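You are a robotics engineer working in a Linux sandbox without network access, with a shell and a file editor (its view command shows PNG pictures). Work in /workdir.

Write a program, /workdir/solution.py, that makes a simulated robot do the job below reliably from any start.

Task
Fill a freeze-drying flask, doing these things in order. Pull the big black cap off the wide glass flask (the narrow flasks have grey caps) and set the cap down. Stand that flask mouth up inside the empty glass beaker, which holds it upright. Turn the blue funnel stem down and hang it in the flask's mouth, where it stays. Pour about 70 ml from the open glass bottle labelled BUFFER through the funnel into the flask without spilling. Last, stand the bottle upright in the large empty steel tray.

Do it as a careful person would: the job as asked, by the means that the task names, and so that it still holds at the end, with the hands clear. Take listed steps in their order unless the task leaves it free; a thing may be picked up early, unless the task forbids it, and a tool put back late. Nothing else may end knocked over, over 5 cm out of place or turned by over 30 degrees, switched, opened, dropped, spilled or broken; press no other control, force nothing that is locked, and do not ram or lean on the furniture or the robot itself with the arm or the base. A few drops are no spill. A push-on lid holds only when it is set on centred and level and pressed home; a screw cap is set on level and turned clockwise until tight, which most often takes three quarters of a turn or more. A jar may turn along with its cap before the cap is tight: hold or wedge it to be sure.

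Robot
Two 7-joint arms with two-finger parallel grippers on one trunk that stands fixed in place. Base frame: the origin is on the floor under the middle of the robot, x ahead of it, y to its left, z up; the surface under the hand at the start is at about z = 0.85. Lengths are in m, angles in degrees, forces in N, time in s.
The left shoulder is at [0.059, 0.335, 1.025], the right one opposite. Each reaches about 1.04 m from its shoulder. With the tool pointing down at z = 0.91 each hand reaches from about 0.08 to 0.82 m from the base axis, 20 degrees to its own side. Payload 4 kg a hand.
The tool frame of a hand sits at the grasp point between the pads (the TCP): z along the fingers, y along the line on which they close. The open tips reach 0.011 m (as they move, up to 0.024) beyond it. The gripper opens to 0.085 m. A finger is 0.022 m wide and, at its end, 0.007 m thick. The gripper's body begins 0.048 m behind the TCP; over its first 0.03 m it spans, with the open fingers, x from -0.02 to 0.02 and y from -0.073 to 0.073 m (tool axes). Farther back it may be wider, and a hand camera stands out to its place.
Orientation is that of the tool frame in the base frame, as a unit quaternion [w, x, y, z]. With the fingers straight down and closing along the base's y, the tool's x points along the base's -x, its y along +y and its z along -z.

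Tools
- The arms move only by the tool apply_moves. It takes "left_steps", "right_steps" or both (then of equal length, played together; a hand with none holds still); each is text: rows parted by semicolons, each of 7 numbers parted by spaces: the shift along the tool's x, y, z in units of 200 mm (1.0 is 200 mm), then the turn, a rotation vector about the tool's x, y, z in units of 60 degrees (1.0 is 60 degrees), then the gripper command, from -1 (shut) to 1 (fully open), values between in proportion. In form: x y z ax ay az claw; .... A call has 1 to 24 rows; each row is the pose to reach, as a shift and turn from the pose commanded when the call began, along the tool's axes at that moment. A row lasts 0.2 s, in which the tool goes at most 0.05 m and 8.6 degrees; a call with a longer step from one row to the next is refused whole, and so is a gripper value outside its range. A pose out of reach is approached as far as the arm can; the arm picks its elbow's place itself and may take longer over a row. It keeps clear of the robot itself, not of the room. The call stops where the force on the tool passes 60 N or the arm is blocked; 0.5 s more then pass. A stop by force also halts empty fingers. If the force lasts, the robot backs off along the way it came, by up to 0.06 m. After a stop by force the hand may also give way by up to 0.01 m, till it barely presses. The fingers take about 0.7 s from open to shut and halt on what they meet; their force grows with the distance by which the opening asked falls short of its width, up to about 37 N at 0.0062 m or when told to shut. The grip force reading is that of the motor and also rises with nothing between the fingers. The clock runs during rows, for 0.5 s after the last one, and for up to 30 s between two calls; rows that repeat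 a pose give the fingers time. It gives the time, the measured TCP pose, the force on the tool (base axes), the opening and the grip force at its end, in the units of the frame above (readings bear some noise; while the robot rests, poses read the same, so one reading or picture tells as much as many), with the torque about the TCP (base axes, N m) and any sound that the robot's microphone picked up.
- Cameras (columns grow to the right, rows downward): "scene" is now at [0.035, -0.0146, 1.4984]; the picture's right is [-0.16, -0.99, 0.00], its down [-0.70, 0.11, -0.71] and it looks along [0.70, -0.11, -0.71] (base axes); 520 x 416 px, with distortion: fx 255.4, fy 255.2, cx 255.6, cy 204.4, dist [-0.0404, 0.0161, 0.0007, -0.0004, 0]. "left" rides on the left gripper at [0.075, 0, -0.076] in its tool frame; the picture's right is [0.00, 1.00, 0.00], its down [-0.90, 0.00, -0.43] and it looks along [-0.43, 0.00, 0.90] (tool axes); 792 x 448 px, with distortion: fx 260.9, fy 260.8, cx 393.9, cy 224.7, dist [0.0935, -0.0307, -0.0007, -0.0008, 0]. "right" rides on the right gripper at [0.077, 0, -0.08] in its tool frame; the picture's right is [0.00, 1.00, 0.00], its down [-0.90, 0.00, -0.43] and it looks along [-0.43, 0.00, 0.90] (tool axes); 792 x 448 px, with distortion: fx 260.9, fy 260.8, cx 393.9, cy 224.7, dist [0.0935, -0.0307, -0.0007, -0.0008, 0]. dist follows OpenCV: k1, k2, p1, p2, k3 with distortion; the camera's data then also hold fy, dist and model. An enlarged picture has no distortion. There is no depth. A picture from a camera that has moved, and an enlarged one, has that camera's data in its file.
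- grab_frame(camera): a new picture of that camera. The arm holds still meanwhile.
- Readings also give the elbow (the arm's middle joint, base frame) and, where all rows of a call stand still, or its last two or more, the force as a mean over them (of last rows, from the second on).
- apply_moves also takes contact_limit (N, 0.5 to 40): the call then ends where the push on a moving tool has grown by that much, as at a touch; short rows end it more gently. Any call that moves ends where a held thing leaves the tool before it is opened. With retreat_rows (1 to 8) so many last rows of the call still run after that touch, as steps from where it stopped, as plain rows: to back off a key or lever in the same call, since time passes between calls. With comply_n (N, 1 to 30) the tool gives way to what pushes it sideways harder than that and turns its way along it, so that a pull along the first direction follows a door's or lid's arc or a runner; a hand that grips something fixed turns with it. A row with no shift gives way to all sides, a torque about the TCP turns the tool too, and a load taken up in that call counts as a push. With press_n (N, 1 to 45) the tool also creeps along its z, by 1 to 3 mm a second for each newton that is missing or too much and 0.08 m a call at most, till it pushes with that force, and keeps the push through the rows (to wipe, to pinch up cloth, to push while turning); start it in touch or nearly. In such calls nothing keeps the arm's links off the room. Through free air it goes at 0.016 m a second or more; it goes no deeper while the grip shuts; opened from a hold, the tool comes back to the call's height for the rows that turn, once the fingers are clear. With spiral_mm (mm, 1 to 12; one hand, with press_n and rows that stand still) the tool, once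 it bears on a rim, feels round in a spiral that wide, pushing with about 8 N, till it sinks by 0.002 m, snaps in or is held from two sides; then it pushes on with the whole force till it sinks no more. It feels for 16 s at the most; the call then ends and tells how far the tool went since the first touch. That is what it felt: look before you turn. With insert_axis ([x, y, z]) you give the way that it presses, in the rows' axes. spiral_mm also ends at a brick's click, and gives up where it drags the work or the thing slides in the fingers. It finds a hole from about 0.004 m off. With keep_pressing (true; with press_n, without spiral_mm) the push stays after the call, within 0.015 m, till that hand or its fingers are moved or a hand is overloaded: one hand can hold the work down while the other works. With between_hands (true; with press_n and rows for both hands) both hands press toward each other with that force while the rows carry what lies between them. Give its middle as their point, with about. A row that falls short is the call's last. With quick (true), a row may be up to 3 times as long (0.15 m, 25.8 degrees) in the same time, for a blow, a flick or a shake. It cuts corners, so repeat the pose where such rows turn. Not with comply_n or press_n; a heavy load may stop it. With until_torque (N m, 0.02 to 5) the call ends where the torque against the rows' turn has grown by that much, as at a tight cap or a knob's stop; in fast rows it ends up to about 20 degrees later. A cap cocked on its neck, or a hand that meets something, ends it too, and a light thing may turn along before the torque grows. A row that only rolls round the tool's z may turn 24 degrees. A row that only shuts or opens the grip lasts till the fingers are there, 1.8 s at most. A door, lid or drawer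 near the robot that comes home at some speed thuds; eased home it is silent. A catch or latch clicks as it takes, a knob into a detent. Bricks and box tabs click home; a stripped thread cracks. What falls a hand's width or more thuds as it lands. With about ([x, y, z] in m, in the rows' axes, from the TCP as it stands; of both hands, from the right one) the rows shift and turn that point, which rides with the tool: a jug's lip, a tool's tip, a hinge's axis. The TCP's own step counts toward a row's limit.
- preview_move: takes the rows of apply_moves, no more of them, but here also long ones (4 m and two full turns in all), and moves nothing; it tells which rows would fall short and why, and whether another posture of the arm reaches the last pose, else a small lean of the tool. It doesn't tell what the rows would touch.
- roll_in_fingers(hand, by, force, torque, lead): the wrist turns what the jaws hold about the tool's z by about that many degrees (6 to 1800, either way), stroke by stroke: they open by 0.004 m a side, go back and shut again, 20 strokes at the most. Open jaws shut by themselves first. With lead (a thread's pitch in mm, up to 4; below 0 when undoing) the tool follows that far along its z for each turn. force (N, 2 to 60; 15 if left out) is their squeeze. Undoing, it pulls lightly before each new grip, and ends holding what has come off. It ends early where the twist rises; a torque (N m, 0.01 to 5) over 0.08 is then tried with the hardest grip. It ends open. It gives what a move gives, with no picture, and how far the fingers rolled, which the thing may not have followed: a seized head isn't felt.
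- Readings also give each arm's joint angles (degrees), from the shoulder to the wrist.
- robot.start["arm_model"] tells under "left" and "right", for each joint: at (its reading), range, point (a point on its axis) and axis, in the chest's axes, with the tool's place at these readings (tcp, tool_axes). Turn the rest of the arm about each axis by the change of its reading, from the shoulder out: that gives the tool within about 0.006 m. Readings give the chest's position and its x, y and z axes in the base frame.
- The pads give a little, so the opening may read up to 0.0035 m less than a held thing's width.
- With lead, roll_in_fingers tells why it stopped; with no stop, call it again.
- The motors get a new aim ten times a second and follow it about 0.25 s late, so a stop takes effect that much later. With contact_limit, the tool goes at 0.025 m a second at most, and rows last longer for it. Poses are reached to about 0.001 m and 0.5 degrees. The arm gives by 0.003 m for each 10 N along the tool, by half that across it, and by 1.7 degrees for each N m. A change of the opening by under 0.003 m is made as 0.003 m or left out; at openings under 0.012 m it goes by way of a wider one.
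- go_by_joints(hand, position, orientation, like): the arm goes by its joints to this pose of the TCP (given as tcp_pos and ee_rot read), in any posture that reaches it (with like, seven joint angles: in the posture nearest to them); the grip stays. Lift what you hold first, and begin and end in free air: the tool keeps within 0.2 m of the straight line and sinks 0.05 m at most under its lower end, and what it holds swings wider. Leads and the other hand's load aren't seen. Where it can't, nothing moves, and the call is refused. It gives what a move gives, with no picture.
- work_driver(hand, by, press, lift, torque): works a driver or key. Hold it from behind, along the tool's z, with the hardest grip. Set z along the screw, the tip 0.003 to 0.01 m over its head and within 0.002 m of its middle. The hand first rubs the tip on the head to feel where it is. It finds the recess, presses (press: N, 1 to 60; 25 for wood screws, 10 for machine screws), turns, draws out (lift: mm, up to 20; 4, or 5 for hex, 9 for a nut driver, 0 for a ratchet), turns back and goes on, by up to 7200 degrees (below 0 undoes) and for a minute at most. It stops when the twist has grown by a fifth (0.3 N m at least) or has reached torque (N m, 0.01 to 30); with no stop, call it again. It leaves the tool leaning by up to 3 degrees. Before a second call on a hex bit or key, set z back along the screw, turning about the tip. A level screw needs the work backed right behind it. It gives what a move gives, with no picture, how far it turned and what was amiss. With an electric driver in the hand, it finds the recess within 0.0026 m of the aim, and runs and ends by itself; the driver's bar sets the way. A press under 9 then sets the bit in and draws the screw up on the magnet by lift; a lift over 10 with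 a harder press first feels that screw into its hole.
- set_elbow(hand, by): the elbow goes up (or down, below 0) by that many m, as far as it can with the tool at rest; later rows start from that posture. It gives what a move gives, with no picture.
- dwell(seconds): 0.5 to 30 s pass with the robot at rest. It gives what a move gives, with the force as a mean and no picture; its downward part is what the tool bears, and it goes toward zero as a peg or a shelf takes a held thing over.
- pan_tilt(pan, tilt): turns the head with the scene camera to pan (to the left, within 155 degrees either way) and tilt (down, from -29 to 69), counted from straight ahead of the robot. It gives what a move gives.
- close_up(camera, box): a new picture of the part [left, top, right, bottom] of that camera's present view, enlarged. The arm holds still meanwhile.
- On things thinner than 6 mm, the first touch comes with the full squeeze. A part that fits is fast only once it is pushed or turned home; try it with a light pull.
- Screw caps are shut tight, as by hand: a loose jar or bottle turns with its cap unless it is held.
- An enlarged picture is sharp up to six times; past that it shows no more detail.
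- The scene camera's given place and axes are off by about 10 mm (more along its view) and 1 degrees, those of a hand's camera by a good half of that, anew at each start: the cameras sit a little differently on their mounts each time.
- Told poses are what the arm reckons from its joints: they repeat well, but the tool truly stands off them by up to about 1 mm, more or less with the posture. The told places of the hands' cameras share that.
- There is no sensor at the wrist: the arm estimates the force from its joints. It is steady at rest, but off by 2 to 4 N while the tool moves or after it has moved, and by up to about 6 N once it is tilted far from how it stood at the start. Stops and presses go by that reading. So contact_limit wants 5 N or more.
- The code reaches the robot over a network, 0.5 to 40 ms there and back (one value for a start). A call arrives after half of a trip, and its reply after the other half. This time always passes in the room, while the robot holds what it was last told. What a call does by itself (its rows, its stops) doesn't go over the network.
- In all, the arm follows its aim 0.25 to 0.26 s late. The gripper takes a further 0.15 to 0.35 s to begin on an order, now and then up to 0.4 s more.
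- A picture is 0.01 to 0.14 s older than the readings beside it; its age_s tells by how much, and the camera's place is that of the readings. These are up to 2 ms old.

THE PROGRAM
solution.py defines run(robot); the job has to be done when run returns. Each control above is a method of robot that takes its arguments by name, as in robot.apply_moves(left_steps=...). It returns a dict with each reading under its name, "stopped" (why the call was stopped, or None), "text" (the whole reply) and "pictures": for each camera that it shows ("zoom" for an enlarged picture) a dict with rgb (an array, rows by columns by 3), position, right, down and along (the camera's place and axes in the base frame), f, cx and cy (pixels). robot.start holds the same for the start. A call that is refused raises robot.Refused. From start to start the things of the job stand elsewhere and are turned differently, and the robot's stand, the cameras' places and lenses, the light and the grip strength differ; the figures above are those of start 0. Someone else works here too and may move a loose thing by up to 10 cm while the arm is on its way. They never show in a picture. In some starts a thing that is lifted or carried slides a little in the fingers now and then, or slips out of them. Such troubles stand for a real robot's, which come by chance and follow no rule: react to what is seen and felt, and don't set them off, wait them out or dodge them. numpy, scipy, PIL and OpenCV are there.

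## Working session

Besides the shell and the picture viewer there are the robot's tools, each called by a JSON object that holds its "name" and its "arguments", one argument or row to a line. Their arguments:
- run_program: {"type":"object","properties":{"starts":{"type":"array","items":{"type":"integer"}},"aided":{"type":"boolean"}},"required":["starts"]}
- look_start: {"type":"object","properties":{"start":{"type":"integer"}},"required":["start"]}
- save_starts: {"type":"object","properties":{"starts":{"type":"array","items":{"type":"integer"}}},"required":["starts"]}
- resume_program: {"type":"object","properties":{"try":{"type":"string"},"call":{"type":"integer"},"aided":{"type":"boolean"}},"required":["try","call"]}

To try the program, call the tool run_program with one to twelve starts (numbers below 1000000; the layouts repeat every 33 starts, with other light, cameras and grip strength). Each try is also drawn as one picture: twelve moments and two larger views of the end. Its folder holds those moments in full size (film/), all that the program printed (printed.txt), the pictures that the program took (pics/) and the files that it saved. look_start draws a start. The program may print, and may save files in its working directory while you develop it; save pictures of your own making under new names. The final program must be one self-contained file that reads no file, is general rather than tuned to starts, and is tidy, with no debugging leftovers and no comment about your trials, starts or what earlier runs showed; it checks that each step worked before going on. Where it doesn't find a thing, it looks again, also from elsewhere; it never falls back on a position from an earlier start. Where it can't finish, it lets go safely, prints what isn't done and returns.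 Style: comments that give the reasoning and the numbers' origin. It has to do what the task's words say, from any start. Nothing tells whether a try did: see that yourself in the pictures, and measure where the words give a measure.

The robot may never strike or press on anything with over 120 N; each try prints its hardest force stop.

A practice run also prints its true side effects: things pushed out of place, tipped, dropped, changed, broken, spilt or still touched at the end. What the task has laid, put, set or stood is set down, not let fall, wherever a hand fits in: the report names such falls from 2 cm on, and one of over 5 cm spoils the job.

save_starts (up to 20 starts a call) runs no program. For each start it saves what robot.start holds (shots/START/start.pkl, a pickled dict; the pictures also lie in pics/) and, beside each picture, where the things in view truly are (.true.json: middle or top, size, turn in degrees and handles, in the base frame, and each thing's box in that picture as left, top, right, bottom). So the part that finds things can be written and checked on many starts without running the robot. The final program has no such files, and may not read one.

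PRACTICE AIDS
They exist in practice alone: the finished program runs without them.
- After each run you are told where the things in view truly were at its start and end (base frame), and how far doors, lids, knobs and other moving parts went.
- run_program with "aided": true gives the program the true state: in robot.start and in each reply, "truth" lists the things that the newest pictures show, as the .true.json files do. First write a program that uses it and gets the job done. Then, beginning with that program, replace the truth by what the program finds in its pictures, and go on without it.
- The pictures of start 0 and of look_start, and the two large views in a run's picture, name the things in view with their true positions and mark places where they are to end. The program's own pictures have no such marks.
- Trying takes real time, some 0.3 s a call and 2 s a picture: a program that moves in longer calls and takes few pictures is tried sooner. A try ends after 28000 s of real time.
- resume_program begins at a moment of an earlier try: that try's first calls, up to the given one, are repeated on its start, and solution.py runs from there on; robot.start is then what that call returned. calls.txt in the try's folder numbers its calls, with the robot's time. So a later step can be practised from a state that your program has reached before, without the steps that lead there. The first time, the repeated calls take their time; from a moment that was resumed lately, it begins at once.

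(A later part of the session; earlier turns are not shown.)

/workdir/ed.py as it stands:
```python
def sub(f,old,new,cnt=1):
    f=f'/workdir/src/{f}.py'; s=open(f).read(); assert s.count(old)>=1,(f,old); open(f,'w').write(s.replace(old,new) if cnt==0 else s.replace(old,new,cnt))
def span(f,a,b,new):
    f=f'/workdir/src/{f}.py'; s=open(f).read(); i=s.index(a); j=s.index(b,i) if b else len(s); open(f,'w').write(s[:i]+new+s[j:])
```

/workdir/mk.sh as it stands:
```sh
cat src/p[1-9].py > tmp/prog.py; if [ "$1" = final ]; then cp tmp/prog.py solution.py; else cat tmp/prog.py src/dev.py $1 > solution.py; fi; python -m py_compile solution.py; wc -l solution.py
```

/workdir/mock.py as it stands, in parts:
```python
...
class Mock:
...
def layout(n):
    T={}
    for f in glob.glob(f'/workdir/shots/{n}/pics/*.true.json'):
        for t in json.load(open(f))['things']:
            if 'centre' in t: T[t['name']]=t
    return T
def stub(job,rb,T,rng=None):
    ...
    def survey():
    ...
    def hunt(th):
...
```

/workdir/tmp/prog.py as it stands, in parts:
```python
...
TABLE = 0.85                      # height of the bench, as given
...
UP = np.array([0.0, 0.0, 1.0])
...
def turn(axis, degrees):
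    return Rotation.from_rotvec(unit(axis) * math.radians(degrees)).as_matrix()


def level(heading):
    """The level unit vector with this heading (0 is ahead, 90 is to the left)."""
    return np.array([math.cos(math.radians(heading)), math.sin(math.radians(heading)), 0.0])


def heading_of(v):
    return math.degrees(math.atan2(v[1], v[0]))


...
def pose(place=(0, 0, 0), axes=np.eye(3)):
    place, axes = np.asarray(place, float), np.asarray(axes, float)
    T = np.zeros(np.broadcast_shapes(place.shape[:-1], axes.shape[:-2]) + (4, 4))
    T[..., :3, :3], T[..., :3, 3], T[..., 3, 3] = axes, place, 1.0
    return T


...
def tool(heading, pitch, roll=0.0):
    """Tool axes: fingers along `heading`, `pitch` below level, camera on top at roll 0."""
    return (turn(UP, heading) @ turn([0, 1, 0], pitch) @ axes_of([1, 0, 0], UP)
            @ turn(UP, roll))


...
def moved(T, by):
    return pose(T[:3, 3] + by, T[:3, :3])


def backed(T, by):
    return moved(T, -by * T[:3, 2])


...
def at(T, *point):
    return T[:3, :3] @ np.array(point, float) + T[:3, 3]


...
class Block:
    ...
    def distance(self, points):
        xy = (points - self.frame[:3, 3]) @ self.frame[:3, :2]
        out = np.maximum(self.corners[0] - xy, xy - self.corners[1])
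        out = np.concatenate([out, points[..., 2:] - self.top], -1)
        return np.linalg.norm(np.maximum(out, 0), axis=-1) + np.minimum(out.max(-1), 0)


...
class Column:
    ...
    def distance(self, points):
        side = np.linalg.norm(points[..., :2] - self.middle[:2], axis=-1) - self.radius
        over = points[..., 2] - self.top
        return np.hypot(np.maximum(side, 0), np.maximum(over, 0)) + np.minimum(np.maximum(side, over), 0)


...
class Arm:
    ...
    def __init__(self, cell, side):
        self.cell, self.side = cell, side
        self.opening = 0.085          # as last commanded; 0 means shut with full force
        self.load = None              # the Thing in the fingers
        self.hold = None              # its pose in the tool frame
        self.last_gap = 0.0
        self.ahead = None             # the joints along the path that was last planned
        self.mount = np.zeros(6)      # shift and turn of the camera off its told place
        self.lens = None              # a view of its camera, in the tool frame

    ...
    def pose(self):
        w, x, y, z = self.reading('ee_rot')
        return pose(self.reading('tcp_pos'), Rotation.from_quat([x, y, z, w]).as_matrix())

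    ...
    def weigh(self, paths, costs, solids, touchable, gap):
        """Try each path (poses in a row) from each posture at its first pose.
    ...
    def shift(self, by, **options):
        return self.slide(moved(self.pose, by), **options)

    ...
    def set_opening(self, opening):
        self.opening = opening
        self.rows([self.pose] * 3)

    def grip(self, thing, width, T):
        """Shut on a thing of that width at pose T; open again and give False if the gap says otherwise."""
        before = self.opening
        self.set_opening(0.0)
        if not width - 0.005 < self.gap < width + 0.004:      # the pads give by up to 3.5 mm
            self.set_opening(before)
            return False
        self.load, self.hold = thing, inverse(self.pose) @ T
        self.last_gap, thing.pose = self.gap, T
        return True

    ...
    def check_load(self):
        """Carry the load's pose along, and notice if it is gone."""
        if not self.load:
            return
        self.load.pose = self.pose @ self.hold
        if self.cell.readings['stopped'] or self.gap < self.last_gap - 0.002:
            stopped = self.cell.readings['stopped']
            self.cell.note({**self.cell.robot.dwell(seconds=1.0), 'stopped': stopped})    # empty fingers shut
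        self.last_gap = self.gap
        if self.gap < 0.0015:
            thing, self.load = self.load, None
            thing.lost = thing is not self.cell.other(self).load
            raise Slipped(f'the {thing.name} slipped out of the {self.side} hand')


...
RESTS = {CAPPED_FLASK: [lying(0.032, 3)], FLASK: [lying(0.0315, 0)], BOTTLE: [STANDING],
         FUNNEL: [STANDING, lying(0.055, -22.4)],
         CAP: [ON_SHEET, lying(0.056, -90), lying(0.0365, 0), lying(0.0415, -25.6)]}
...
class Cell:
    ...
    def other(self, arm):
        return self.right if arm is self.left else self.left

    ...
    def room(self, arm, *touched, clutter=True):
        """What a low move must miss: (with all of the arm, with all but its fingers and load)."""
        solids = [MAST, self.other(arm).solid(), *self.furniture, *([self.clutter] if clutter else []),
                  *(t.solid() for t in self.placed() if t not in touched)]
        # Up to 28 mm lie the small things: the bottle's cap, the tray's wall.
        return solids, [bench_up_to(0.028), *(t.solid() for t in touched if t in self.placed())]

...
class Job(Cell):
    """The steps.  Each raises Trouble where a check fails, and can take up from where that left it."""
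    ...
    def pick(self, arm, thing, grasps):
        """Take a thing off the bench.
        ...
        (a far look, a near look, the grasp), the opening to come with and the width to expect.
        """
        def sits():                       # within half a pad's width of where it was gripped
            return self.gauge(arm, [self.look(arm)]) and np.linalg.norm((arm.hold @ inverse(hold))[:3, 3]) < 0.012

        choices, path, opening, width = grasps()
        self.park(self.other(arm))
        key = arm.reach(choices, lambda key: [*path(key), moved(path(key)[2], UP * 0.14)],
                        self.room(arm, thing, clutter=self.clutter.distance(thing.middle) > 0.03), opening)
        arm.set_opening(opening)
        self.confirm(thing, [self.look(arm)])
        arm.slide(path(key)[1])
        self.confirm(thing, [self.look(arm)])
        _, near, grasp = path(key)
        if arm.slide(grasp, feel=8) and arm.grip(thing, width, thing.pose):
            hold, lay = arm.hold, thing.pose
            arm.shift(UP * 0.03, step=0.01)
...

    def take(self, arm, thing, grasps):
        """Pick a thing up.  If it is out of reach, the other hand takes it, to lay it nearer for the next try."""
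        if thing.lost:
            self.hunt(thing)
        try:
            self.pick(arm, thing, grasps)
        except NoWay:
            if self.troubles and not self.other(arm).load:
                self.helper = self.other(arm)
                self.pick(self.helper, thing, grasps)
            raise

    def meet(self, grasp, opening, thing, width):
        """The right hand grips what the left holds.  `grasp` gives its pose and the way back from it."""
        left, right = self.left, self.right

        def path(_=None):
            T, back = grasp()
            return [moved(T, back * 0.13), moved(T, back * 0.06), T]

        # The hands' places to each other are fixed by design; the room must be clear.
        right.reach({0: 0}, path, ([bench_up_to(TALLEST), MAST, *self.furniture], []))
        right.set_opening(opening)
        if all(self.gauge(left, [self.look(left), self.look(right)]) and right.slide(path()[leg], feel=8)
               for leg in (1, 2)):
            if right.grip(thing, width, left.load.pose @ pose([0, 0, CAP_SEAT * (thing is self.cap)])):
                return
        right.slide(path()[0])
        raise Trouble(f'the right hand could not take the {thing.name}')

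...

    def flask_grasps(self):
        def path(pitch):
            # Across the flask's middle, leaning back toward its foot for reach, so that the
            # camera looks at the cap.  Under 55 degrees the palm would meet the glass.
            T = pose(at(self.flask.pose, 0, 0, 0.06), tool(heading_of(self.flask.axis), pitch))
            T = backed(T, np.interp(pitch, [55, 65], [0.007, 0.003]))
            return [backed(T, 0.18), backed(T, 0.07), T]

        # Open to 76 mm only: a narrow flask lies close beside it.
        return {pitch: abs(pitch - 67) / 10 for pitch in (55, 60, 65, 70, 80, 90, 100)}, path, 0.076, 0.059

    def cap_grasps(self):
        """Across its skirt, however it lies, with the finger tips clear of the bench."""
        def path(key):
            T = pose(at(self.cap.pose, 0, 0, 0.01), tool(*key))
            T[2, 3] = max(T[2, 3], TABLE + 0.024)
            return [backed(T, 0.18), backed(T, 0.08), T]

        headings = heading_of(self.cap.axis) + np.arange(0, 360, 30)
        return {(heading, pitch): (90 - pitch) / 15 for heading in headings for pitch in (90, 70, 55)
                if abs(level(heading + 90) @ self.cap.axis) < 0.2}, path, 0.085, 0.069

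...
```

{"name": "run_program", "arguments": {
  "starts": [0,1,2,3,4,5,6,7],
  "aided": true
}}

```text
start 0: the program ran to its end; ended at 136 s after 53 calls; force stops 0; side effects: none; picture: runs/022_start0/film.png
truly, at the start (base frame, m): wide glass flask middle [0.76, 0.07, 0.885], turned -116.0 degrees; lab beaker middle [0.397, 0.073, 0.897], turned -139.0 degrees; funnel middle [0.383, 0.218, 0.912], turned -85.0 degrees; lab bottle middle [0.474, -0.416, 0.918], turned 4.0 degrees; steel instrument tray top [0.374, -0.105, 0.851], turned 92.0 degrees; steel instrument tray middle [0.374, -0.105, 0.861], turned 92.0 degrees; cap middle [0.63, -0.37, 0.863], turned -90.0 degrees
truly, at the end (base frame, m): wide glass flask middle [0.688, 0.007, 0.886], turned 53.0 degrees; lab beaker middle [0.397, 0.073, 0.897], turned -139.0 degrees; funnel middle [0.383, 0.218, 0.912], turned -85.0 degrees; lab bottle middle [0.474, -0.416, 0.918], turned 4.0 degrees; steel instrument tray top [0.374, -0.105, 0.851], turned 92.0 degrees
truly, parts that move: valve knob turns from 0 (shut) to 180 (open) degrees: -0 at the start, -0 to -0 on the way, -0 at the end; freeze dryer door turns from 0 (shut) to 115 (open) degrees: 0 at the start, 0 to 0 on the way, 0 at the end; valve knob turns from 0 (shut) to 180 (open) degrees: -0 at the start, -0 to -0 on the way, -0 at the end; valve knob turns from 0 (shut) to 180 (open) degrees: 0 at the start, 0 to 0 on the way, 0 at the end
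faults ['A', 'G', 'J']
  <fault A @41>  heard 42 thud
Trouble: the wide flask slipped out of the left hand @44.
  [53 hunt wide flask None]Trouble: the right arm has no clear way to where it is needed @53.
Trouble: the right arm has no clear way to where it is needed @53.
Trouble: the right arm has no clear way to where it is needed @53.
Trouble: the right arm has no clear way to where it is needed @53.
Trouble: the right arm has no clear way to where it is needed @53.
Trouble: the right arm has no clear way to where it is needed @53.
Trouble: the right arm has no clear way to where it is needed @53.
Not done: pulling the cap off; setting the cap down; standing the flask in the beaker; hanging the funnel in the flask; pouring 70 ml; standing the bottle in the tray
real 159 cpu 26 calls 53 refused 0

start 1: the program ran to its end; ended at 696 s after 298 calls; force stops 0; side effects: buffer bottle was dropped, not set down; picture: runs/022_start1/film.png
truly, at the start (base frame, m): wide glass flask middle [0.76, 0.02, 0.885], turned -116.0 degrees; lab beaker middle [0.423, 0.029, 0.897], turned 151.0 degrees; funnel middle [0.369, 0.285, 0.912], turned 54.0 degrees; lab bottle middle [0.551, -0.145, 0.918], turned -88.0 degrees; steel instrument tray top [0.494, -0.328, 0.851], turned -76.0 degrees; steel instrument tray middle [0.494, -0.328, 0.861], turned -76.0 degrees
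truly, at the end (base frame, m): wide glass flask middle [0.421, 0.03, 0.914], turned 96.0 degrees; lab beaker middle [0.423, 0.03, 0.897], turned 151.0 degrees; funnel middle [0.426, 0.038, 0.966], turned 47.0 degrees; lab bottle middle [0.661, -0.176, 0.922], turned 178.0 degrees; steel instrument tray top [0.494, -0.328, 0.851], turned -75.0 degrees
truly, parts that move: valve knob turns from 0 (shut) to 180 (open) degrees: -0 at the start, -0 to -0 on the way, -0 at the end; front carton flap turns from 0 (shut) to 180 (open) degrees: 104 at the start, 104 to 104 on the way, 104 at the end; valve knob turns from 0 (shut) to 180 (open) degrees: 0 at the start, 0 to 0 on the way, 0 at the end; valve knob turns from 0 (shut) to 180 (open) degrees: -0 at the start, -0 to -0 on the way, -0 at the end; freeze dryer door turns from 0 (shut) to 115 (open) degrees: 0 at the start, 0 to 0 on the way, 0 at the end; second manifold knob turns from 0 (shut) to 180 (open) degrees: 0 at the start, 0 to 0 on the way, 0 at the end
faults ['B', 'E', 'H']
  <fault B @91>Trouble: the wide flask slipped out of the right hand @94.
  <fault H [0.01  0.053 0.   ] @98>Trouble: the beaker is not where it was @133.
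  [143 hunt beaker None]216:27 219:47 222:61 225:64 228:70   <fault E @238>  heard 239 thud
Trouble: the right arm fell short of a pose @241.
  [249 gauge right False]Trouble: the bottle is not seen in the hand @249.
  [256 gauge right False]Trouble: the bottle is not seen in the hand @256.
  [263 gauge right False]Trouble: the bottle is not seen in the hand @263.
  [271 gauge right False]Trouble: the bottle is not seen in the hand @271.
  [278 gauge right False]Trouble: the bottle is not seen in the hand @278.
  [287 gauge right False]Trouble: the bottle is not seen in the hand @287.
  STOPPED 291 go_by_joints stopped (right hand): the held thing left the tool; the commanded pose is now the measured one
  heard 291 thud
Trouble: the bottle slipped out of the right hand @292.
Not done: standing the bottle in the tray
real 789 cpu 103 calls 294 refused 4

start 2: the program ran to its end; ended at 624 s after 285 calls; force stops 0; side effects: none; picture: runs/022_start2/film.png
truly, at the start (base frame, m): wide glass flask middle [0.71, 0.02, 0.885], turned -116.0 degrees; lab beaker middle [0.431, -0.061, 0.897], turned -151.0 degrees; funnel middle [0.409, 0.165, 0.912], turned -171.0 degrees; lab bottle middle [0.463, -0.458, 0.918], turned -130.0 degrees; steel instrument tray top [0.411, -0.269, 0.851], turned 151.0 degrees; steel instrument tray middle [0.411, -0.269, 0.861], turned 151.0 degrees; cap middle [0.58, -0.42, 0.863], turned -90.0 degrees; long-port rubber valve middle [0.663, 0.124, 0.869], turned -170.0 degrees; valve knob middle [0.684, 0.082, 0.869], turned to -0.0 degrees (shut 0.0, open 180.0)
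truly, at the end (base frame, m): wide glass flask middle [0.428, -0.062, 0.914], turned 95.0 degrees; lab beaker middle [0.431, -0.061, 0.897], turned -151.0 degrees; funnel middle [0.437, -0.061, 0.965], turned 6.0 degrees; lab bottle middle [0.41, -0.268, 0.919], turned -71.0 degrees; freeze dryer door middle [0.686, -0.602, 1.03], turned to 0.0 degrees (shut 0.0, open 115.0)
truly, parts that move: valve knob turns from 0 (shut) to 180 (open) degrees: -0 at the start, -0 to -0 on the way, -0 at the end; freeze dryer door turns from 0 (shut) to 115 (open) degrees: 0 at the start, 0 to 0 on the way, 0 at the end; front carton flap turns from 0 (shut) to 180 (open) degrees: 104 at the start, 104 to 104 on the way, 104 at the end; back carton flap turns from 0 (shut) to 180 (open) degrees: 104 at the start, 104 to 104 on the way, 104 at the end; valve knob turns from 0 (shut) to 180 (open) degrees: -0 at the start, -0 to -0 on the way, -0 at the end; valve knob turns from 0 (shut) to 180 (open) degrees: 0 at the start, 0 to 0 on the way, 0 at the end; cool key slides from 0 (shut) to 2 (open) mm: -0 at the start, -0 to -0 on the way, -0 at the end; freeze dryer power switch turns from 11 (shut) to -11 (open) degrees: 11 at the start, 11 to 11 on the way, 11 at the end
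faults ['C', 'I', 'K']
  <fault C @87>  heard 88 thud
Trouble: the wide flask slipped out of the right hand @90.
  <fault I [0.059 0.036 0.   ] @153>Trouble: the beaker is not where it was @158.
  [185 hunt beaker None]228:40 231:61 234:71   <fault K [-0.007 -0.065  0.   ] @236>Trouble: the tray is not where it was @244.
  [253 hunt tray None]Done; the flask holds about 71 ml.
real 682 cpu 67 calls 280 refused 5

start 3: the program ran to its end; ended at 671 s after 303 calls; force stops 0; side effects: none; picture: runs/022_start3/film.png
truly, at the start (base frame, m): wide glass flask middle [0.76, 0.07, 0.885], turned -116.0 degrees; lab beaker middle [0.475, -0.058, 0.897], turned -77.0 degrees; funnel middle [0.429, 0.162, 0.912], turned 170.0 degrees; lab bottle middle [0.533, -0.246, 0.918], turned 91.0 degrees; steel instrument tray top [0.378, -0.264, 0.851], turned 64.0 degrees; steel instrument tray middle [0.378, -0.264, 0.861], turned 64.0 degrees
truly, at the end (base frame, m): wide glass flask middle [0.474, -0.06, 0.914], turned 97.0 degrees; lab beaker middle [0.474, -0.058, 0.897], turned -77.0 degrees; funnel middle [0.481, -0.067, 0.966], turned -36.0 degrees; lab bottle middle [0.381, -0.264, 0.919], turned 107.0 degrees; steel instrument tray top [0.378, -0.264, 0.851], turned 64.0 degrees
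truly, parts that move: valve knob turns from 0 (shut) to 180 (open) degrees: -0 at the start, -0 to -0 on the way, -0 at the end; front carton flap turns from 0 (shut) to 180 (open) degrees: 104 at the start, 104 to 104 on the way, 104 at the end; back carton flap turns from 0 (shut) to 180 (open) degrees: 104 at the start, 104 to 104 on the way, 104 at the end; freeze dryer door turns from 0 (shut) to 115 (open) degrees: 0 at the start, 0 to 0 on the way, 0 at the end; valve knob turns from 0 (shut) to 180 (open) degrees: -0 at the start, -0 to -0 on the way, -0 at the end; valve knob turns from 0 (shut) to 180 (open) degrees: 0 at the start, 0 to 0 on the way, 0 at the end; cool key slides from 0 (shut) to 2 (open) mm: -0 at the start, -0 to -0 on the way, -0 at the end; freeze dryer power switch turns from 11 (shut) to -11 (open) degrees: 11 at the start, 11 to 11 on the way, 11 at the end
faults ['D', 'J', 'L']
  <fault L [-0.094  0.024  0.   ] @31>Trouble: the wide flask is not where it was @34.
  [69 hunt wide flask None]Trouble: the funnel is not where it was @140.
  [149 hunt funnel None]  <fault J [ 0.037 -0.064  0.   ] @191>Trouble: the bottle is not where it was @195.
  [204 hunt bottle None]260:26 263:62 266:64 269:68 Done; the flask holds about 68 ml.
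real 690 cpu 72 calls 300 refused 3

start 4: the program ran to its end; ended at 621 s after 290 calls; force stops 0; side effects: none; picture: runs/022_start4/film.png
truly, at the start (base frame, m): wide glass flask middle [0.76, 0.12, 0.885], turned -116.0 degrees; lab beaker middle [0.472, 0.286, 0.897], turned 64.0 degrees; funnel middle [0.391, 0.156, 0.912], turned -176.0 degrees; lab bottle middle [0.528, -0.133, 0.918], turned -37.0 degrees; steel instrument tray top [0.436, -0.297, 0.851], turned 165.0 degrees; steel instrument tray middle [0.436, -0.297, 0.861], turned 165.0 degrees; cap middle [0.63, -0.32, 0.863], turned -90.0 degrees
truly, at the end (base frame, m): wide glass flask middle [0.471, 0.286, 0.914], turned 110.0 degrees; lab beaker middle [0.471, 0.285, 0.897], turned 63.0 degrees; funnel middle [0.476, 0.292, 0.965], turned 57.0 degrees; lab bottle middle [0.435, -0.296, 0.919], turned -38.0 degrees
truly, parts that move: valve knob turns from 0 (shut) to 180 (open) degrees: -0 at the start, -0 to -0 on the way, -0 at the end; freeze dryer door turns from 0 (shut) to 115 (open) degrees: 0 at the start, 0 to 0 on the way, 0 at the end; valve knob turns from 0 (shut) to 180 (open) degrees: -0 at the start, -0 to -0 on the way, -0 at the end; valve knob turns from 0 (shut) to 180 (open) degrees: 0 at the start, 0 to 0 on the way, 0 at the end; valve knob turns from 0 (shut) to 180 (open) degrees: -0 at the start, -0 to -0 on the way, -0 at the end; cool key slides from 0 (shut) to 2 (open) mm: -0 at the start, -0 to -0 on the way, -0 at the end; freeze dryer power switch turns from 11 (shut) to -11 (open) degrees: 11 at the start, 11 to 11 on the way, 11 at the end
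faults ['G', 'K', 'a']
  <fault a @41>  heard 42 thud, thud
Trouble: the wide flask slipped out of the left hand @44.
  [50 hunt wide flask None]  <fault G [0.055 0.02  0.   ] @85>Trouble: the beaker is not where it was @104.
  [114 hunt beaker None]236:35 239:60 242:68   <fault K [ 0.006 -0.056  0.   ] @244>Trouble: the tray is not where it was @250.
  [259 hunt tray None]Done; the flask holds about 68 ml.
real 715 cpu 59 calls 286 refused 4

start 5: the program ran to its end; ended at 1444 s after 601 calls; force stops 0; side effects: buffer bottle tipped; picture: runs/022_start5/film.png
truly, at the start (base frame, m): wide glass flask middle [0.76, 0.07, 0.885], turned -116.0 degrees; lab beaker middle [0.387, 0.0, 0.897], turned -39.0 degrees; funnel middle [0.52, 0.252, 0.912], turned -67.0 degrees; lab bottle middle [0.711, -0.381, 0.918], turned -159.0 degrees; steel instrument tray top [0.381, -0.327, 0.851], turned 115.0 degrees; steel instrument tray middle [0.381, -0.327, 0.861], turned 115.0 degrees; cap middle [0.63, -0.37, 0.863], turned -90.0 degrees; long-port rubber valve middle [0.713, 0.174, 0.869], turned -170.0 degrees; white tabbed stopper middle [0.718, 0.281, 0.865], turned 115.0 degrees; white tabbed stopper middle [0.713, 0.302, 0.862], turned -10.0 degrees; valve knob middle [0.734, 0.132, 0.869], turned to -0.0 degrees (shut 0.0, open 180.0); white tabbed stopper middle [0.706, 0.327, 0.863], turned 53.0 degrees; white tabbed stopper middle [0.738, 0.285, 0.863], turned 72.0 degrees; white tabbed stopper middle [0.726, 0.32, 0.863], turned -11.0 degrees; white tabbed stopper middle [0.734, 0.304, 0.863], turned -8.0 degrees; small zip bag middle [0.741, 0.299, 0.86]
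truly, at the end (base frame, m): wide glass flask middle [0.39, 0.002, 0.914], turned 94.0 degrees; lab beaker middle [0.389, 0.003, 0.897], turned -40.0 degrees; funnel middle [0.402, 0.0, 0.967], turned -13.0 degrees; lab bottle middle [0.381, -0.351, 0.889], turned -44.0 degrees; steel instrument tray top [0.383, -0.326, 0.851], turned 115.0 degrees; steel instrument tray middle [0.383, -0.326, 0.861], turned 115.0 degrees
truly, parts that move: valve knob turns from 0 (shut) to 180 (open) degrees: -0 at the start, -0 to -0 on the way, -0 at the end; front carton flap turns from 0 (shut) to 180 (open) degrees: 104 at the start, 104 to 104 on the way, 104 at the end; back carton flap turns from 0 (shut) to 180 (open) degrees: 104 at the start, 104 to 104 on the way, 104 at the end; freeze dryer door turns from 0 (shut) to 115 (open) degrees: 0 at the start, 0 to 0 on the way, 0 at the end; valve knob turns from 0 (shut) to 180 (open) degrees: -0 at the start, -0 to -0 on the way, -0 at the end; valve knob turns from 0 (shut) to 180 (open) degrees: 0 at the start, 0 to 0 on the way, 0 at the end; cool key slides from 0 (shut) to 2 (open) mm: -0 at the start, -0 to -0 on the way, -0 at the end; freeze dryer power switch turns from 11 (shut) to -11 (open) degrees: 11 at the start, 11 to 11 on the way, 11 at the end
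faults ['E', 'I', 'd']
Trouble: the bottle is not where it was @89.
  [97 hunt bottle None]  <fault d @156>Trouble: the funnel slipped out of the right hand @159.
  <fault I [-0.039  0.083  0.   ] @175>Trouble: the beaker is not where it was @180.
  [205 hunt beaker None]249:36 252:52 255:64 258:68   <fault E @269>  heard 270 thud
Trouble: the bottle slipped out of the right hand @272.
  [325 hunt bottle None]Trouble: the bottle is not where it was @328.
  [376 hunt bottle None]Trouble: the bottle is not where it was @379.
Trouble: the bottle was not found @425.
Trouble: the bottle is not where it was @431.
  [483 hunt bottle None]Trouble: the bottle is not where it was @486.
  [536 hunt bottle None]Trouble: the bottle is not where it was @539.
  [589 hunt bottle None]Trouble: the bottle is not where it was @592.
Not done: standing the bottle in the tray
real 1510 cpu 140 calls 593 refused 8

start 6: the program ran to its end; ended at 621 s after 296 calls; force stops 0; side effects: none; picture: runs/022_start6/film.png
truly, at the start (base frame, m): wide glass flask middle [0.81, 0.07, 0.885], turned -116.0 degrees; lab beaker middle [0.59, -0.207, 0.897], turned -95.0 degrees; funnel middle [0.476, 0.17, 0.912], turned 95.0 degrees; lab bottle middle [0.508, -0.395, 0.918], turned -111.0 degrees; steel instrument tray top [0.43, -0.195, 0.851], turned 61.0 degrees; steel instrument tray middle [0.43, -0.195, 0.861], turned 61.0 degrees
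truly, at the end (base frame, m): wide glass flask middle [0.589, -0.206, 0.914], turned 93.0 degrees; lab beaker middle [0.589, -0.205, 0.897], turned -94.0 degrees; funnel middle [0.596, -0.198, 0.966], turned 44.0 degrees; lab bottle middle [0.431, -0.194, 0.919], turned -96.0 degrees; steel instrument tray top [0.43, -0.195, 0.851], turned 61.0 degrees
truly, parts that move: valve knob turns from 0 (shut) to 180 (open) degrees: -0 at the start, -0 to -0 on the way, -0 at the end; front carton flap turns from 0 (shut) to 180 (open) degrees: 104 at the start, 104 to 104 on the way, 104 at the end; freeze dryer door turns from 0 (shut) to 115 (open) degrees: 0 at the start, 0 to 0 on the way, 0 at the end; valve knob turns from 0 (shut) to 180 (open) degrees: -0 at the start, -0 to -0 on the way, -0 at the end; valve knob turns from 0 (shut) to 180 (open) degrees: 0 at the start, 0 to 0 on the way, 0 at the end; back carton flap turns from 0 (shut) to 180 (open) degrees: 104 at the start, 104 to 104 on the way, 104 at the end; cool key slides from 0 (shut) to 2 (open) mm: -0 at the start, -0 to -0 on the way, -0 at the end; freeze dryer power switch turns from 11 (shut) to -11 (open) degrees: 11 at the start, 11 to 11 on the way, 11 at the end
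faults ['A', 'H', 'J']
  <fault A @41>  heard 42 thud
Trouble: the wide flask slipped out of the left hand @44.
  [52 hunt wide flask None]  <fault H [ 0.077 -0.027  0.   ] @123>Trouble: the beaker is not where it was @159.
  [167 hunt beaker None]  <fault J [0.066 0.03  0.   ] @181>Trouble: the bottle is not where it was @186.
  [196 hunt bottle None]253:37 256:57 259:64 262:70 Done; the flask holds about 70 ml.
real 707 cpu 59 calls 292 refused 4

start 7: the program ran to its end; ended at 1288 s after 564 calls; force stops 0; side effects: buffer bottle tipped; buffer bottle was dropped, not set down; picture: runs/022_start7/film.png
truly, at the start (base frame, m): wide glass flask middle [0.81, 0.07, 0.885], turned -116.0 degrees; lab beaker middle [0.493, -0.057, 0.897], turned -174.0 degrees; funnel middle [0.528, 0.063, 0.912], turned 2.0 degrees; lab bottle middle [0.488, -0.427, 0.918], turned 98.0 degrees; steel instrument tray top [0.492, -0.233, 0.851], turned 14.0 degrees; steel instrument tray middle [0.492, -0.233, 0.861], turned 14.0 degrees; long-port rubber valve middle [0.763, 0.174, 0.869], turned -170.0 degrees; valve knob middle [0.784, 0.132, 0.869], turned to -0.0 degrees (shut 0.0, open 180.0)
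truly, at the end (base frame, m): wide glass flask middle [0.49, -0.057, 0.914], turned 97.0 degrees; lab beaker middle [0.493, -0.057, 0.897], turned -174.0 degrees; funnel middle [0.499, -0.056, 0.966], turned 14.0 degrees; lab bottle middle [0.421, -0.28, 0.901], turned 126.0 degrees; steel instrument tray top [0.492, -0.233, 0.851], turned 14.0 degrees
truly, parts that move: valve knob turns from 0 (shut) to 180 (open) degrees: -0 at the start, -0 to -0 on the way, -0 at the end; front carton flap turns from 0 (shut) to 180 (open) degrees: 104 at the start, 104 to 104 on the way, 104 at the end; back carton flap turns from 0 (shut) to 180 (open) degrees: 104 at the start, 104 to 104 on the way, 104 at the end; freeze dryer door turns from 0 (shut) to 115 (open) degrees: 0 at the start, 0 to 0 on the way, 0 at the end; valve knob turns from 0 (shut) to 180 (open) degrees: -0 at the start, -0 to -0 on the way, -0 at the end; valve knob turns from 0 (shut) to 180 (open) degrees: 0 at the start, 0 to 0 on the way, 0 at the end; cool key slides from 0 (shut) to 2 (open) mm: -0 at the start, -0 to -0 on the way, -0 at the end; freeze dryer power switch turns from 11 (shut) to -11 (open) degrees: 11 at the start, 11 to 11 on the way, 11 at the end
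faults ['E', 'F', 'G']
  <fault G [ 0.051 -0.028  0.   ] @66>Trouble: the beaker is not where it was @85.
  [93 hunt beaker None]  <fault F @122>  heard 123 thud
Trouble: the funnel slipped out of the left hand @125.
  [134 hunt funnel None]232:23 235:48 238:60 241:64 244:70   <fault E @254>  heard 255 thud
Trouble: the bottle slipped out of the right hand @257.
Trouble: the bottle was not found @308.
Trouble: the bottle was not found @360.
Trouble: the bottle was not found @412.
  [448 hunt bottle None]Trouble: the bottle is not where it was @452.
Trouble: the bottle was not found @501.
Trouble: the bottle is not where it was @504.
Trouble: the bottle was not found @557.
Not done: standing the bottle in the tray
real 1320 cpu 124 calls 558 refused 6
```

```bash
cd /workdir && python - <<'E'
from ed import *
span('p6',"    def flask_grasps","    def cap_grasps",'''    def flask_grasps(self):
        def path(key):
            # Across the flask's middle, leaning back toward its foot for reach, so that the
            # camera looks at the cap.  Under 55 degrees the palm would meet the glass, and
            # rolled by over 15 the lower finger the bench.
            way, pitch, roll = key
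            axes = turn(self.flask.axis, roll) @ tool(heading_of(self.flask.axis) + way, pitch)
            T = backed(pose(at(self.flask.pose, 0, 0, 0.06), axes), 0.007 if pitch < 60 or roll else 0.004)
            return [backed(T, 0.18), backed(T, 0.07), T]

        # A hand that only fetches it may come from either end.
        keys = itertools.product((0, 180) if self.helper else (0,), (55, 60, 65, 70, 80, 90, 100), (0, -15, 15))
        # Open to 76 mm only: a narrow flask lies close beside it.
        return {key: abs(key[1] - 67) / 10 + abs(key[2]) for key in keys}, path, 0.076, 0.059

''')
sub('p2',"        self.last_gap = 0.0\n","        self.first_gap = self.last_gap = 0.0      # at the grip, and after the last move\n")
sub('p2',"        self.last_gap, thing.pose = self.gap, T\n","        self.first_gap, self.last_gap, thing.pose = self.gap, self.gap, T\n")
span('p2',"        if self.gap < 0.0015:","            raise Slipped",'''        if self.gap < max(self.first_gap - 0.01, 0.0015):
            thing, self.load = self.load, None
            thing.lost = thing is not self.cell.other(self).load
            if self.gap > 0.0015:         # caught by a narrower part, as a bottle by its neck: set it down
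                if thing.lost:
                    self.shift(UP * (TABLE + 0.03 - self.pose[2, 3]), step=0.004, feel=5)
                self.set_opening(0.085)
''')
E
sh mk.sh; python mock.py 0 23 6 -v | grep -v joints | head -30;  python mock.py $(seq 100 139) -dflask | cut -c1-170
```

```text
1974 solution.py
survey 0.0
pull_cap 0.1
put_cap 0.5
stand_flask 2.8
hang_funnel 3.4
pour 5.0
put_bottle 7.2
0 ok   t 271 cpu 8 mem 143
survey 0.0
pull_cap 0.1
put_cap 0.4
stand_flask 2.5
hang_funnel 3.2
pour 5.2
put_bottle 7.4
23 ok   t 279 cpu 8 mem 156
survey 0.0
pull_cap 0.1
put_cap 0.4
stand_flask 2.2
hang_funnel 2.9
pour 4.9
put_bottle 7.3
6 ok   t 299 cpu 9 mem 162
100 ok drop flask right at [0.67 0.13 0.88] axis [1.  0.3 0. ] Trouble: slip.  t 311 cpu 9 mem 143
101 ok drop flask left at [0.54 0.08 0.89] axis [-0.7  0.8  0.1] Trouble: slip.  t 298 cpu 9 mem 164
102 ok drop flask left at [0.35 0.1  0.89] axis [-0.3  1.   0.1] Trouble: slip.  t 317 cpu 9 mem 167
103 ok drop flask left at [0.52 0.07 0.88] axis [ 0.6 -0.8  0. ] Trouble: slip.  t 296 cpu 8 mem 170
104 ok drop flask left at [0.51 0.1  0.88] axis [0.7 0.7 0. ] Trouble: slip.  t 308 cpu 9 mem 179
105 ok drop flask left at [0.41 0.08 0.89] axis [-1.  -0.   0.1] Trouble: slip.  t 293 cpu 9 mem 179
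106 ok drop flask left at [0.53 0.18 0.88] axis [0.4 0.9 0. ] Trouble: slip.  t 291 cpu 8 mem 180
107 ok drop flask left at [0.62 0.02 0.89] axis [-0.1 -1.   0.1] Trouble: slip.  t 282 cpu 9 mem 189
108 ok drop flask left at [0.8  0.11 0.89] axis [ 0.8 -0.6  0.1] Trouble: slip.  t 275 cpu 9 mem 189
109 ok drop flask left at [0.51 0.04 0.88] axis [-0.5  0.9  0. ] Trouble: slip.  t 299 cpu 8 mem 189
110 ok drop flask left at [0.47 0.02 0.88] axis [-0.3 -1.   0. ] Trouble: slip.  t 287 cpu 10 mem 189
111 ok drop flask left at [0.65 0.15 0.89] axis [ 1.  -0.2  0.1] Trouble: slip.  t 292 cpu 8 mem 189
112 ok drop flask left at [ 0.72 -0.11  0.89] axis [1.  0.1 0.1] Trouble: slip.  t 299 cpu 10 mem 190
113 ok drop flask left at [0.43 0.05 0.89] axis [-0.8 -0.6  0.1] Trouble: slip. left!.  t 310 cpu 12 mem 205
114 ok drop flask left at [0.62 0.44 0.89] axis [-0.3 -1.   0.1] Trouble: slip.  t 300 cpu 9 mem 205
115 ok drop flask left at [ 0.44 -0.02  0.88] axis [ 0.4 -0.9  0. ] Trouble: slip.  t 284 cpu 8 mem 205
116 ok drop flask left at [0.75 0.12 0.89] axis [ 1.  -0.3  0.1] Trouble: slip.  t 283 cpu 8 mem 205
117 FAIL pull_cap beaker [ 0.42 -0.1   0.85] bottle [ 0.45 -0.25  0.85] drop flask left at [0.65 0.31 0.89] axis [-0.6  0.8  0.1] Trouble: slip. right!. right!. right!. r
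118 ok drop flask left at [0.65 0.07 0.89] axis [ 0.9 -0.4  0.1] Trouble: slip.  t 291 cpu 9 mem 205
119 ok drop flask left at [0.52 0.03 0.89] axis [0.6 0.8 0.1] Trouble: slip.  t 292 cpu 9 mem 205
120 ok drop flask left at [0.47 0.03 0.89] axis [-0.6 -0.8  0.1] Trouble: slip.  t 286 cpu 9 mem 205
121 ok drop flask left at [0.37 0.16 0.89] axis [-0.9 -0.5  0.1] Trouble: slip.  t 285 cpu 9 mem 205
122 FAIL stand_flask beaker [ 0.43 -0.02  0.85] bottle [ 0.81 -0.36  0.85] drop flask right at [0.69 0.22 0.88] axis [0.3 1.  0. ] Trouble: slip. right!. right!. right!. 
123 ok drop flask left at [0.59 0.14 0.89] axis [0.4 0.9 0.1] Trouble: slip.  t 287 cpu 9 mem 205
124 ok drop flask right at [0.62 0.02 0.88] axis [-0. -1.  0.] Trouble: slip.  t 314 cpu 9 mem 205
125 ok drop flask left at [0.54 0.07 0.89] axis [-0.1 -1.   0.1] Trouble: slip.  t 288 cpu 8 mem 205
126 ok drop flask left at [0.65 0.13 0.89] axis [ 0.9 -0.4  0.1] Trouble: slip.  t 294 cpu 9 mem 205
127 ok drop flask left at [0.54 0.1  0.88] axis [ 0.8 -0.5  0. ] Trouble: slip.  t 294 cpu 10 mem 205
128 ok drop flask left at [ 0.39 -0.04  0.88] axis [ 0.6 -0.8  0. ] Trouble: slip.  t 287 cpu 8 mem 205
129 ok drop flask left at [ 0.48 -0.    0.88] axis [-0.6  0.8  0. ] Trouble: slip.  t 300 cpu 8 mem 205
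130 FAIL stand_flask beaker [0.43 0.07 0.85] bottle [ 0.58 -0.24  0.85] drop flask left at [0.47 0.14 0.88] axis [-0.8  0.6  0. ] Trouble: slip. right!. right!. right!. r
131 ok drop flask left at [0.54 0.03 0.89] axis [-0.9 -0.5  0.1] Trouble: slip.  t 269 cpu 8 mem 205
132 ok drop flask right at [0.72 0.03 0.88] axis [ 0.7 -0.7  0. ] Trouble: slip.  t 306 cpu 8 mem 205
133 ok drop flask left at [0.53 0.17 0.88] axis [ 0.7 -0.7  0. ] Trouble: slip.  t 283 cpu 8 mem 206
134 ok drop flask right at [0.58 0.03 0.88] axis [ 0.2 -1.   0. ] Trouble: slip.  t 311 cpu 10 mem 212
135 ok drop flask left at [0.57 0.22 0.89] axis [0.8 0.6 0.1] Trouble: slip.  t 304 cpu 8 mem 212
136 ok drop flask right at [0.73 0.27 0.88] axis [-0.7  0.7  0. ] Trouble: slip.  t 337 cpu 8 mem 212
137 ok drop flask left at [0.35 0.16 0.89] axis [-0.6  0.8  0.1] Trouble: slip.  t 322 cpu 10 mem 212
138 ok drop flask left at [ 0.55 -0.02  0.88] axis [ 0.9 -0.4  0. ] Trouble: slip.  t 323 cpu 12 mem 212
139 ok drop flask left at [0.59 0.23 0.89] axis [0.1 1.  0.1] Trouble: slip.  t 300 cpu 8 mem 212
```

```bash
cd /workdir && python - <<'E'
from ed import *
span('p6',"    def take(self","    def meet",'''    def take(self, arm, thing, grasps):
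        """Pick a thing up.  If it lies out of reach, either hand takes it as it can, to lay it better for the next try."""
        if thing.lost:
            self.hunt(thing)
        try:
            self.pick(arm, thing, grasps)
        except NoWay:
            helper = self.other(arm) if self.troubles % 2 else arm
            if self.troubles and not helper.load:
                self.helper = helper
                self.pick(helper, thing, grasps)
            raise

''')
E
sh mk.sh; cat > t_fl.py <<'E'
import sys; sys.argv=['x']
from mock import *
np.set_printoptions(precision=2,suppress=True,linewidth=200)
rng=np.random.default_rng(0); res=[]
for k in range(130):
    n=k%33; T=layout(n); rb=Mock(n); job=P.Job(rb); stub(job,rb,T); job.survey()
    m=job.flask.middle*[1,1,0]+P.level(rng.uniform(100,300))*rng.uniform(0,.1); h=rng.uniform(0,360)
    job.flask.pose=P.pose(m,P.turn(P.UP,h))@P.pose([-.08,0,0])@P.RESTS[P.CAPPED_FLASK][0]
    ok=[]
    for arm,helper in((job.left,None),(job.right,1),(job.left,1)):
        job.helper=helper
        ch,path,op,w=job.flask_grasps(); keys=list(ch); paths=np.array([[*path(k),P.moved(path(k)[2],P.UP*.14)] for k in keys])
        sol,touch=job.room(arm,job.flask,clutter=job.clutter.distance(job.flask.middle)>.03)
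        ok.append(bool(arm.weigh(paths,np.array(list(ch.values())),sol,touch,op)))
    res.append(ok)
    if not any(ok): print(n,job.flask.middle,round(h),'clut %.2f'%job.clutter.distance(job.flask.middle))
print(np.mean(res,0),np.any(res,1).mean())
E
python t_fl.py
```

```text
1975 solution.py
2 [ 0.67 -0.04  0.89] 196 clut 0.04
26 [0.84 0.02 0.89] 273 clut 0.03
5 [0.76 0.01 0.89] 334 clut 0.04
16 [ 0.78 -0.03  0.89] 299 clut 0.03
23 [ 0.83 -0.04  0.89] 124 clut 0.04
26 [ 0.86 -0.03  0.89] 269 clut 0.08
6 [0.83 0.01 0.89] 329 clut 0.04
10 [0.81 0.03 0.89] 256 clut 0.02
13 [ 0.77 -0.04  0.89] 356 clut 0.04
26 [0.83 0.02 0.89] 353 clut 0.03
28 [0.79 0.01 0.89] 311 clut 0.04
2 [ 0.7  -0.04  0.89] 297 clut 0.04
5 [0.76 0.02 0.89] 212 clut 0.03
15 [0.75 0.05 0.89] 220 clut 0.05
21 [0.77 0.   0.89] 172 clut 0.05
[0.53 0.69 0.72] 0.8846153846153846
```

```bash
cd /workdir && python - <<'E'
from ed import *
sub('p6',"clutter=self.clutter.distance(thing.middle) > 0.03","clutter=self.clutter.distance(thing.middle) > 0.07")
E
sed -i 's/job.flask.middle)>.03/job.flask.middle)>.07/' t_fl.py; sh mk.sh; python t_fl.py; python mkfault.py 0:A 1:E 9:a 3:DA 10:Aa 11:AF && sh mk.sh tmp/fault.py
```

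```text
1975 solution.py
26 [0.84 0.02 0.89] 273 clut 0.03
23 [ 0.83 -0.04  0.89] 124 clut 0.04
26 [ 0.86 -0.03  0.89] 269 clut 0.08
10 [0.81 0.03 0.89] 256 clut 0.02
[0.62 0.75 0.83] 0.9692307692307692
2009 solution.py
```

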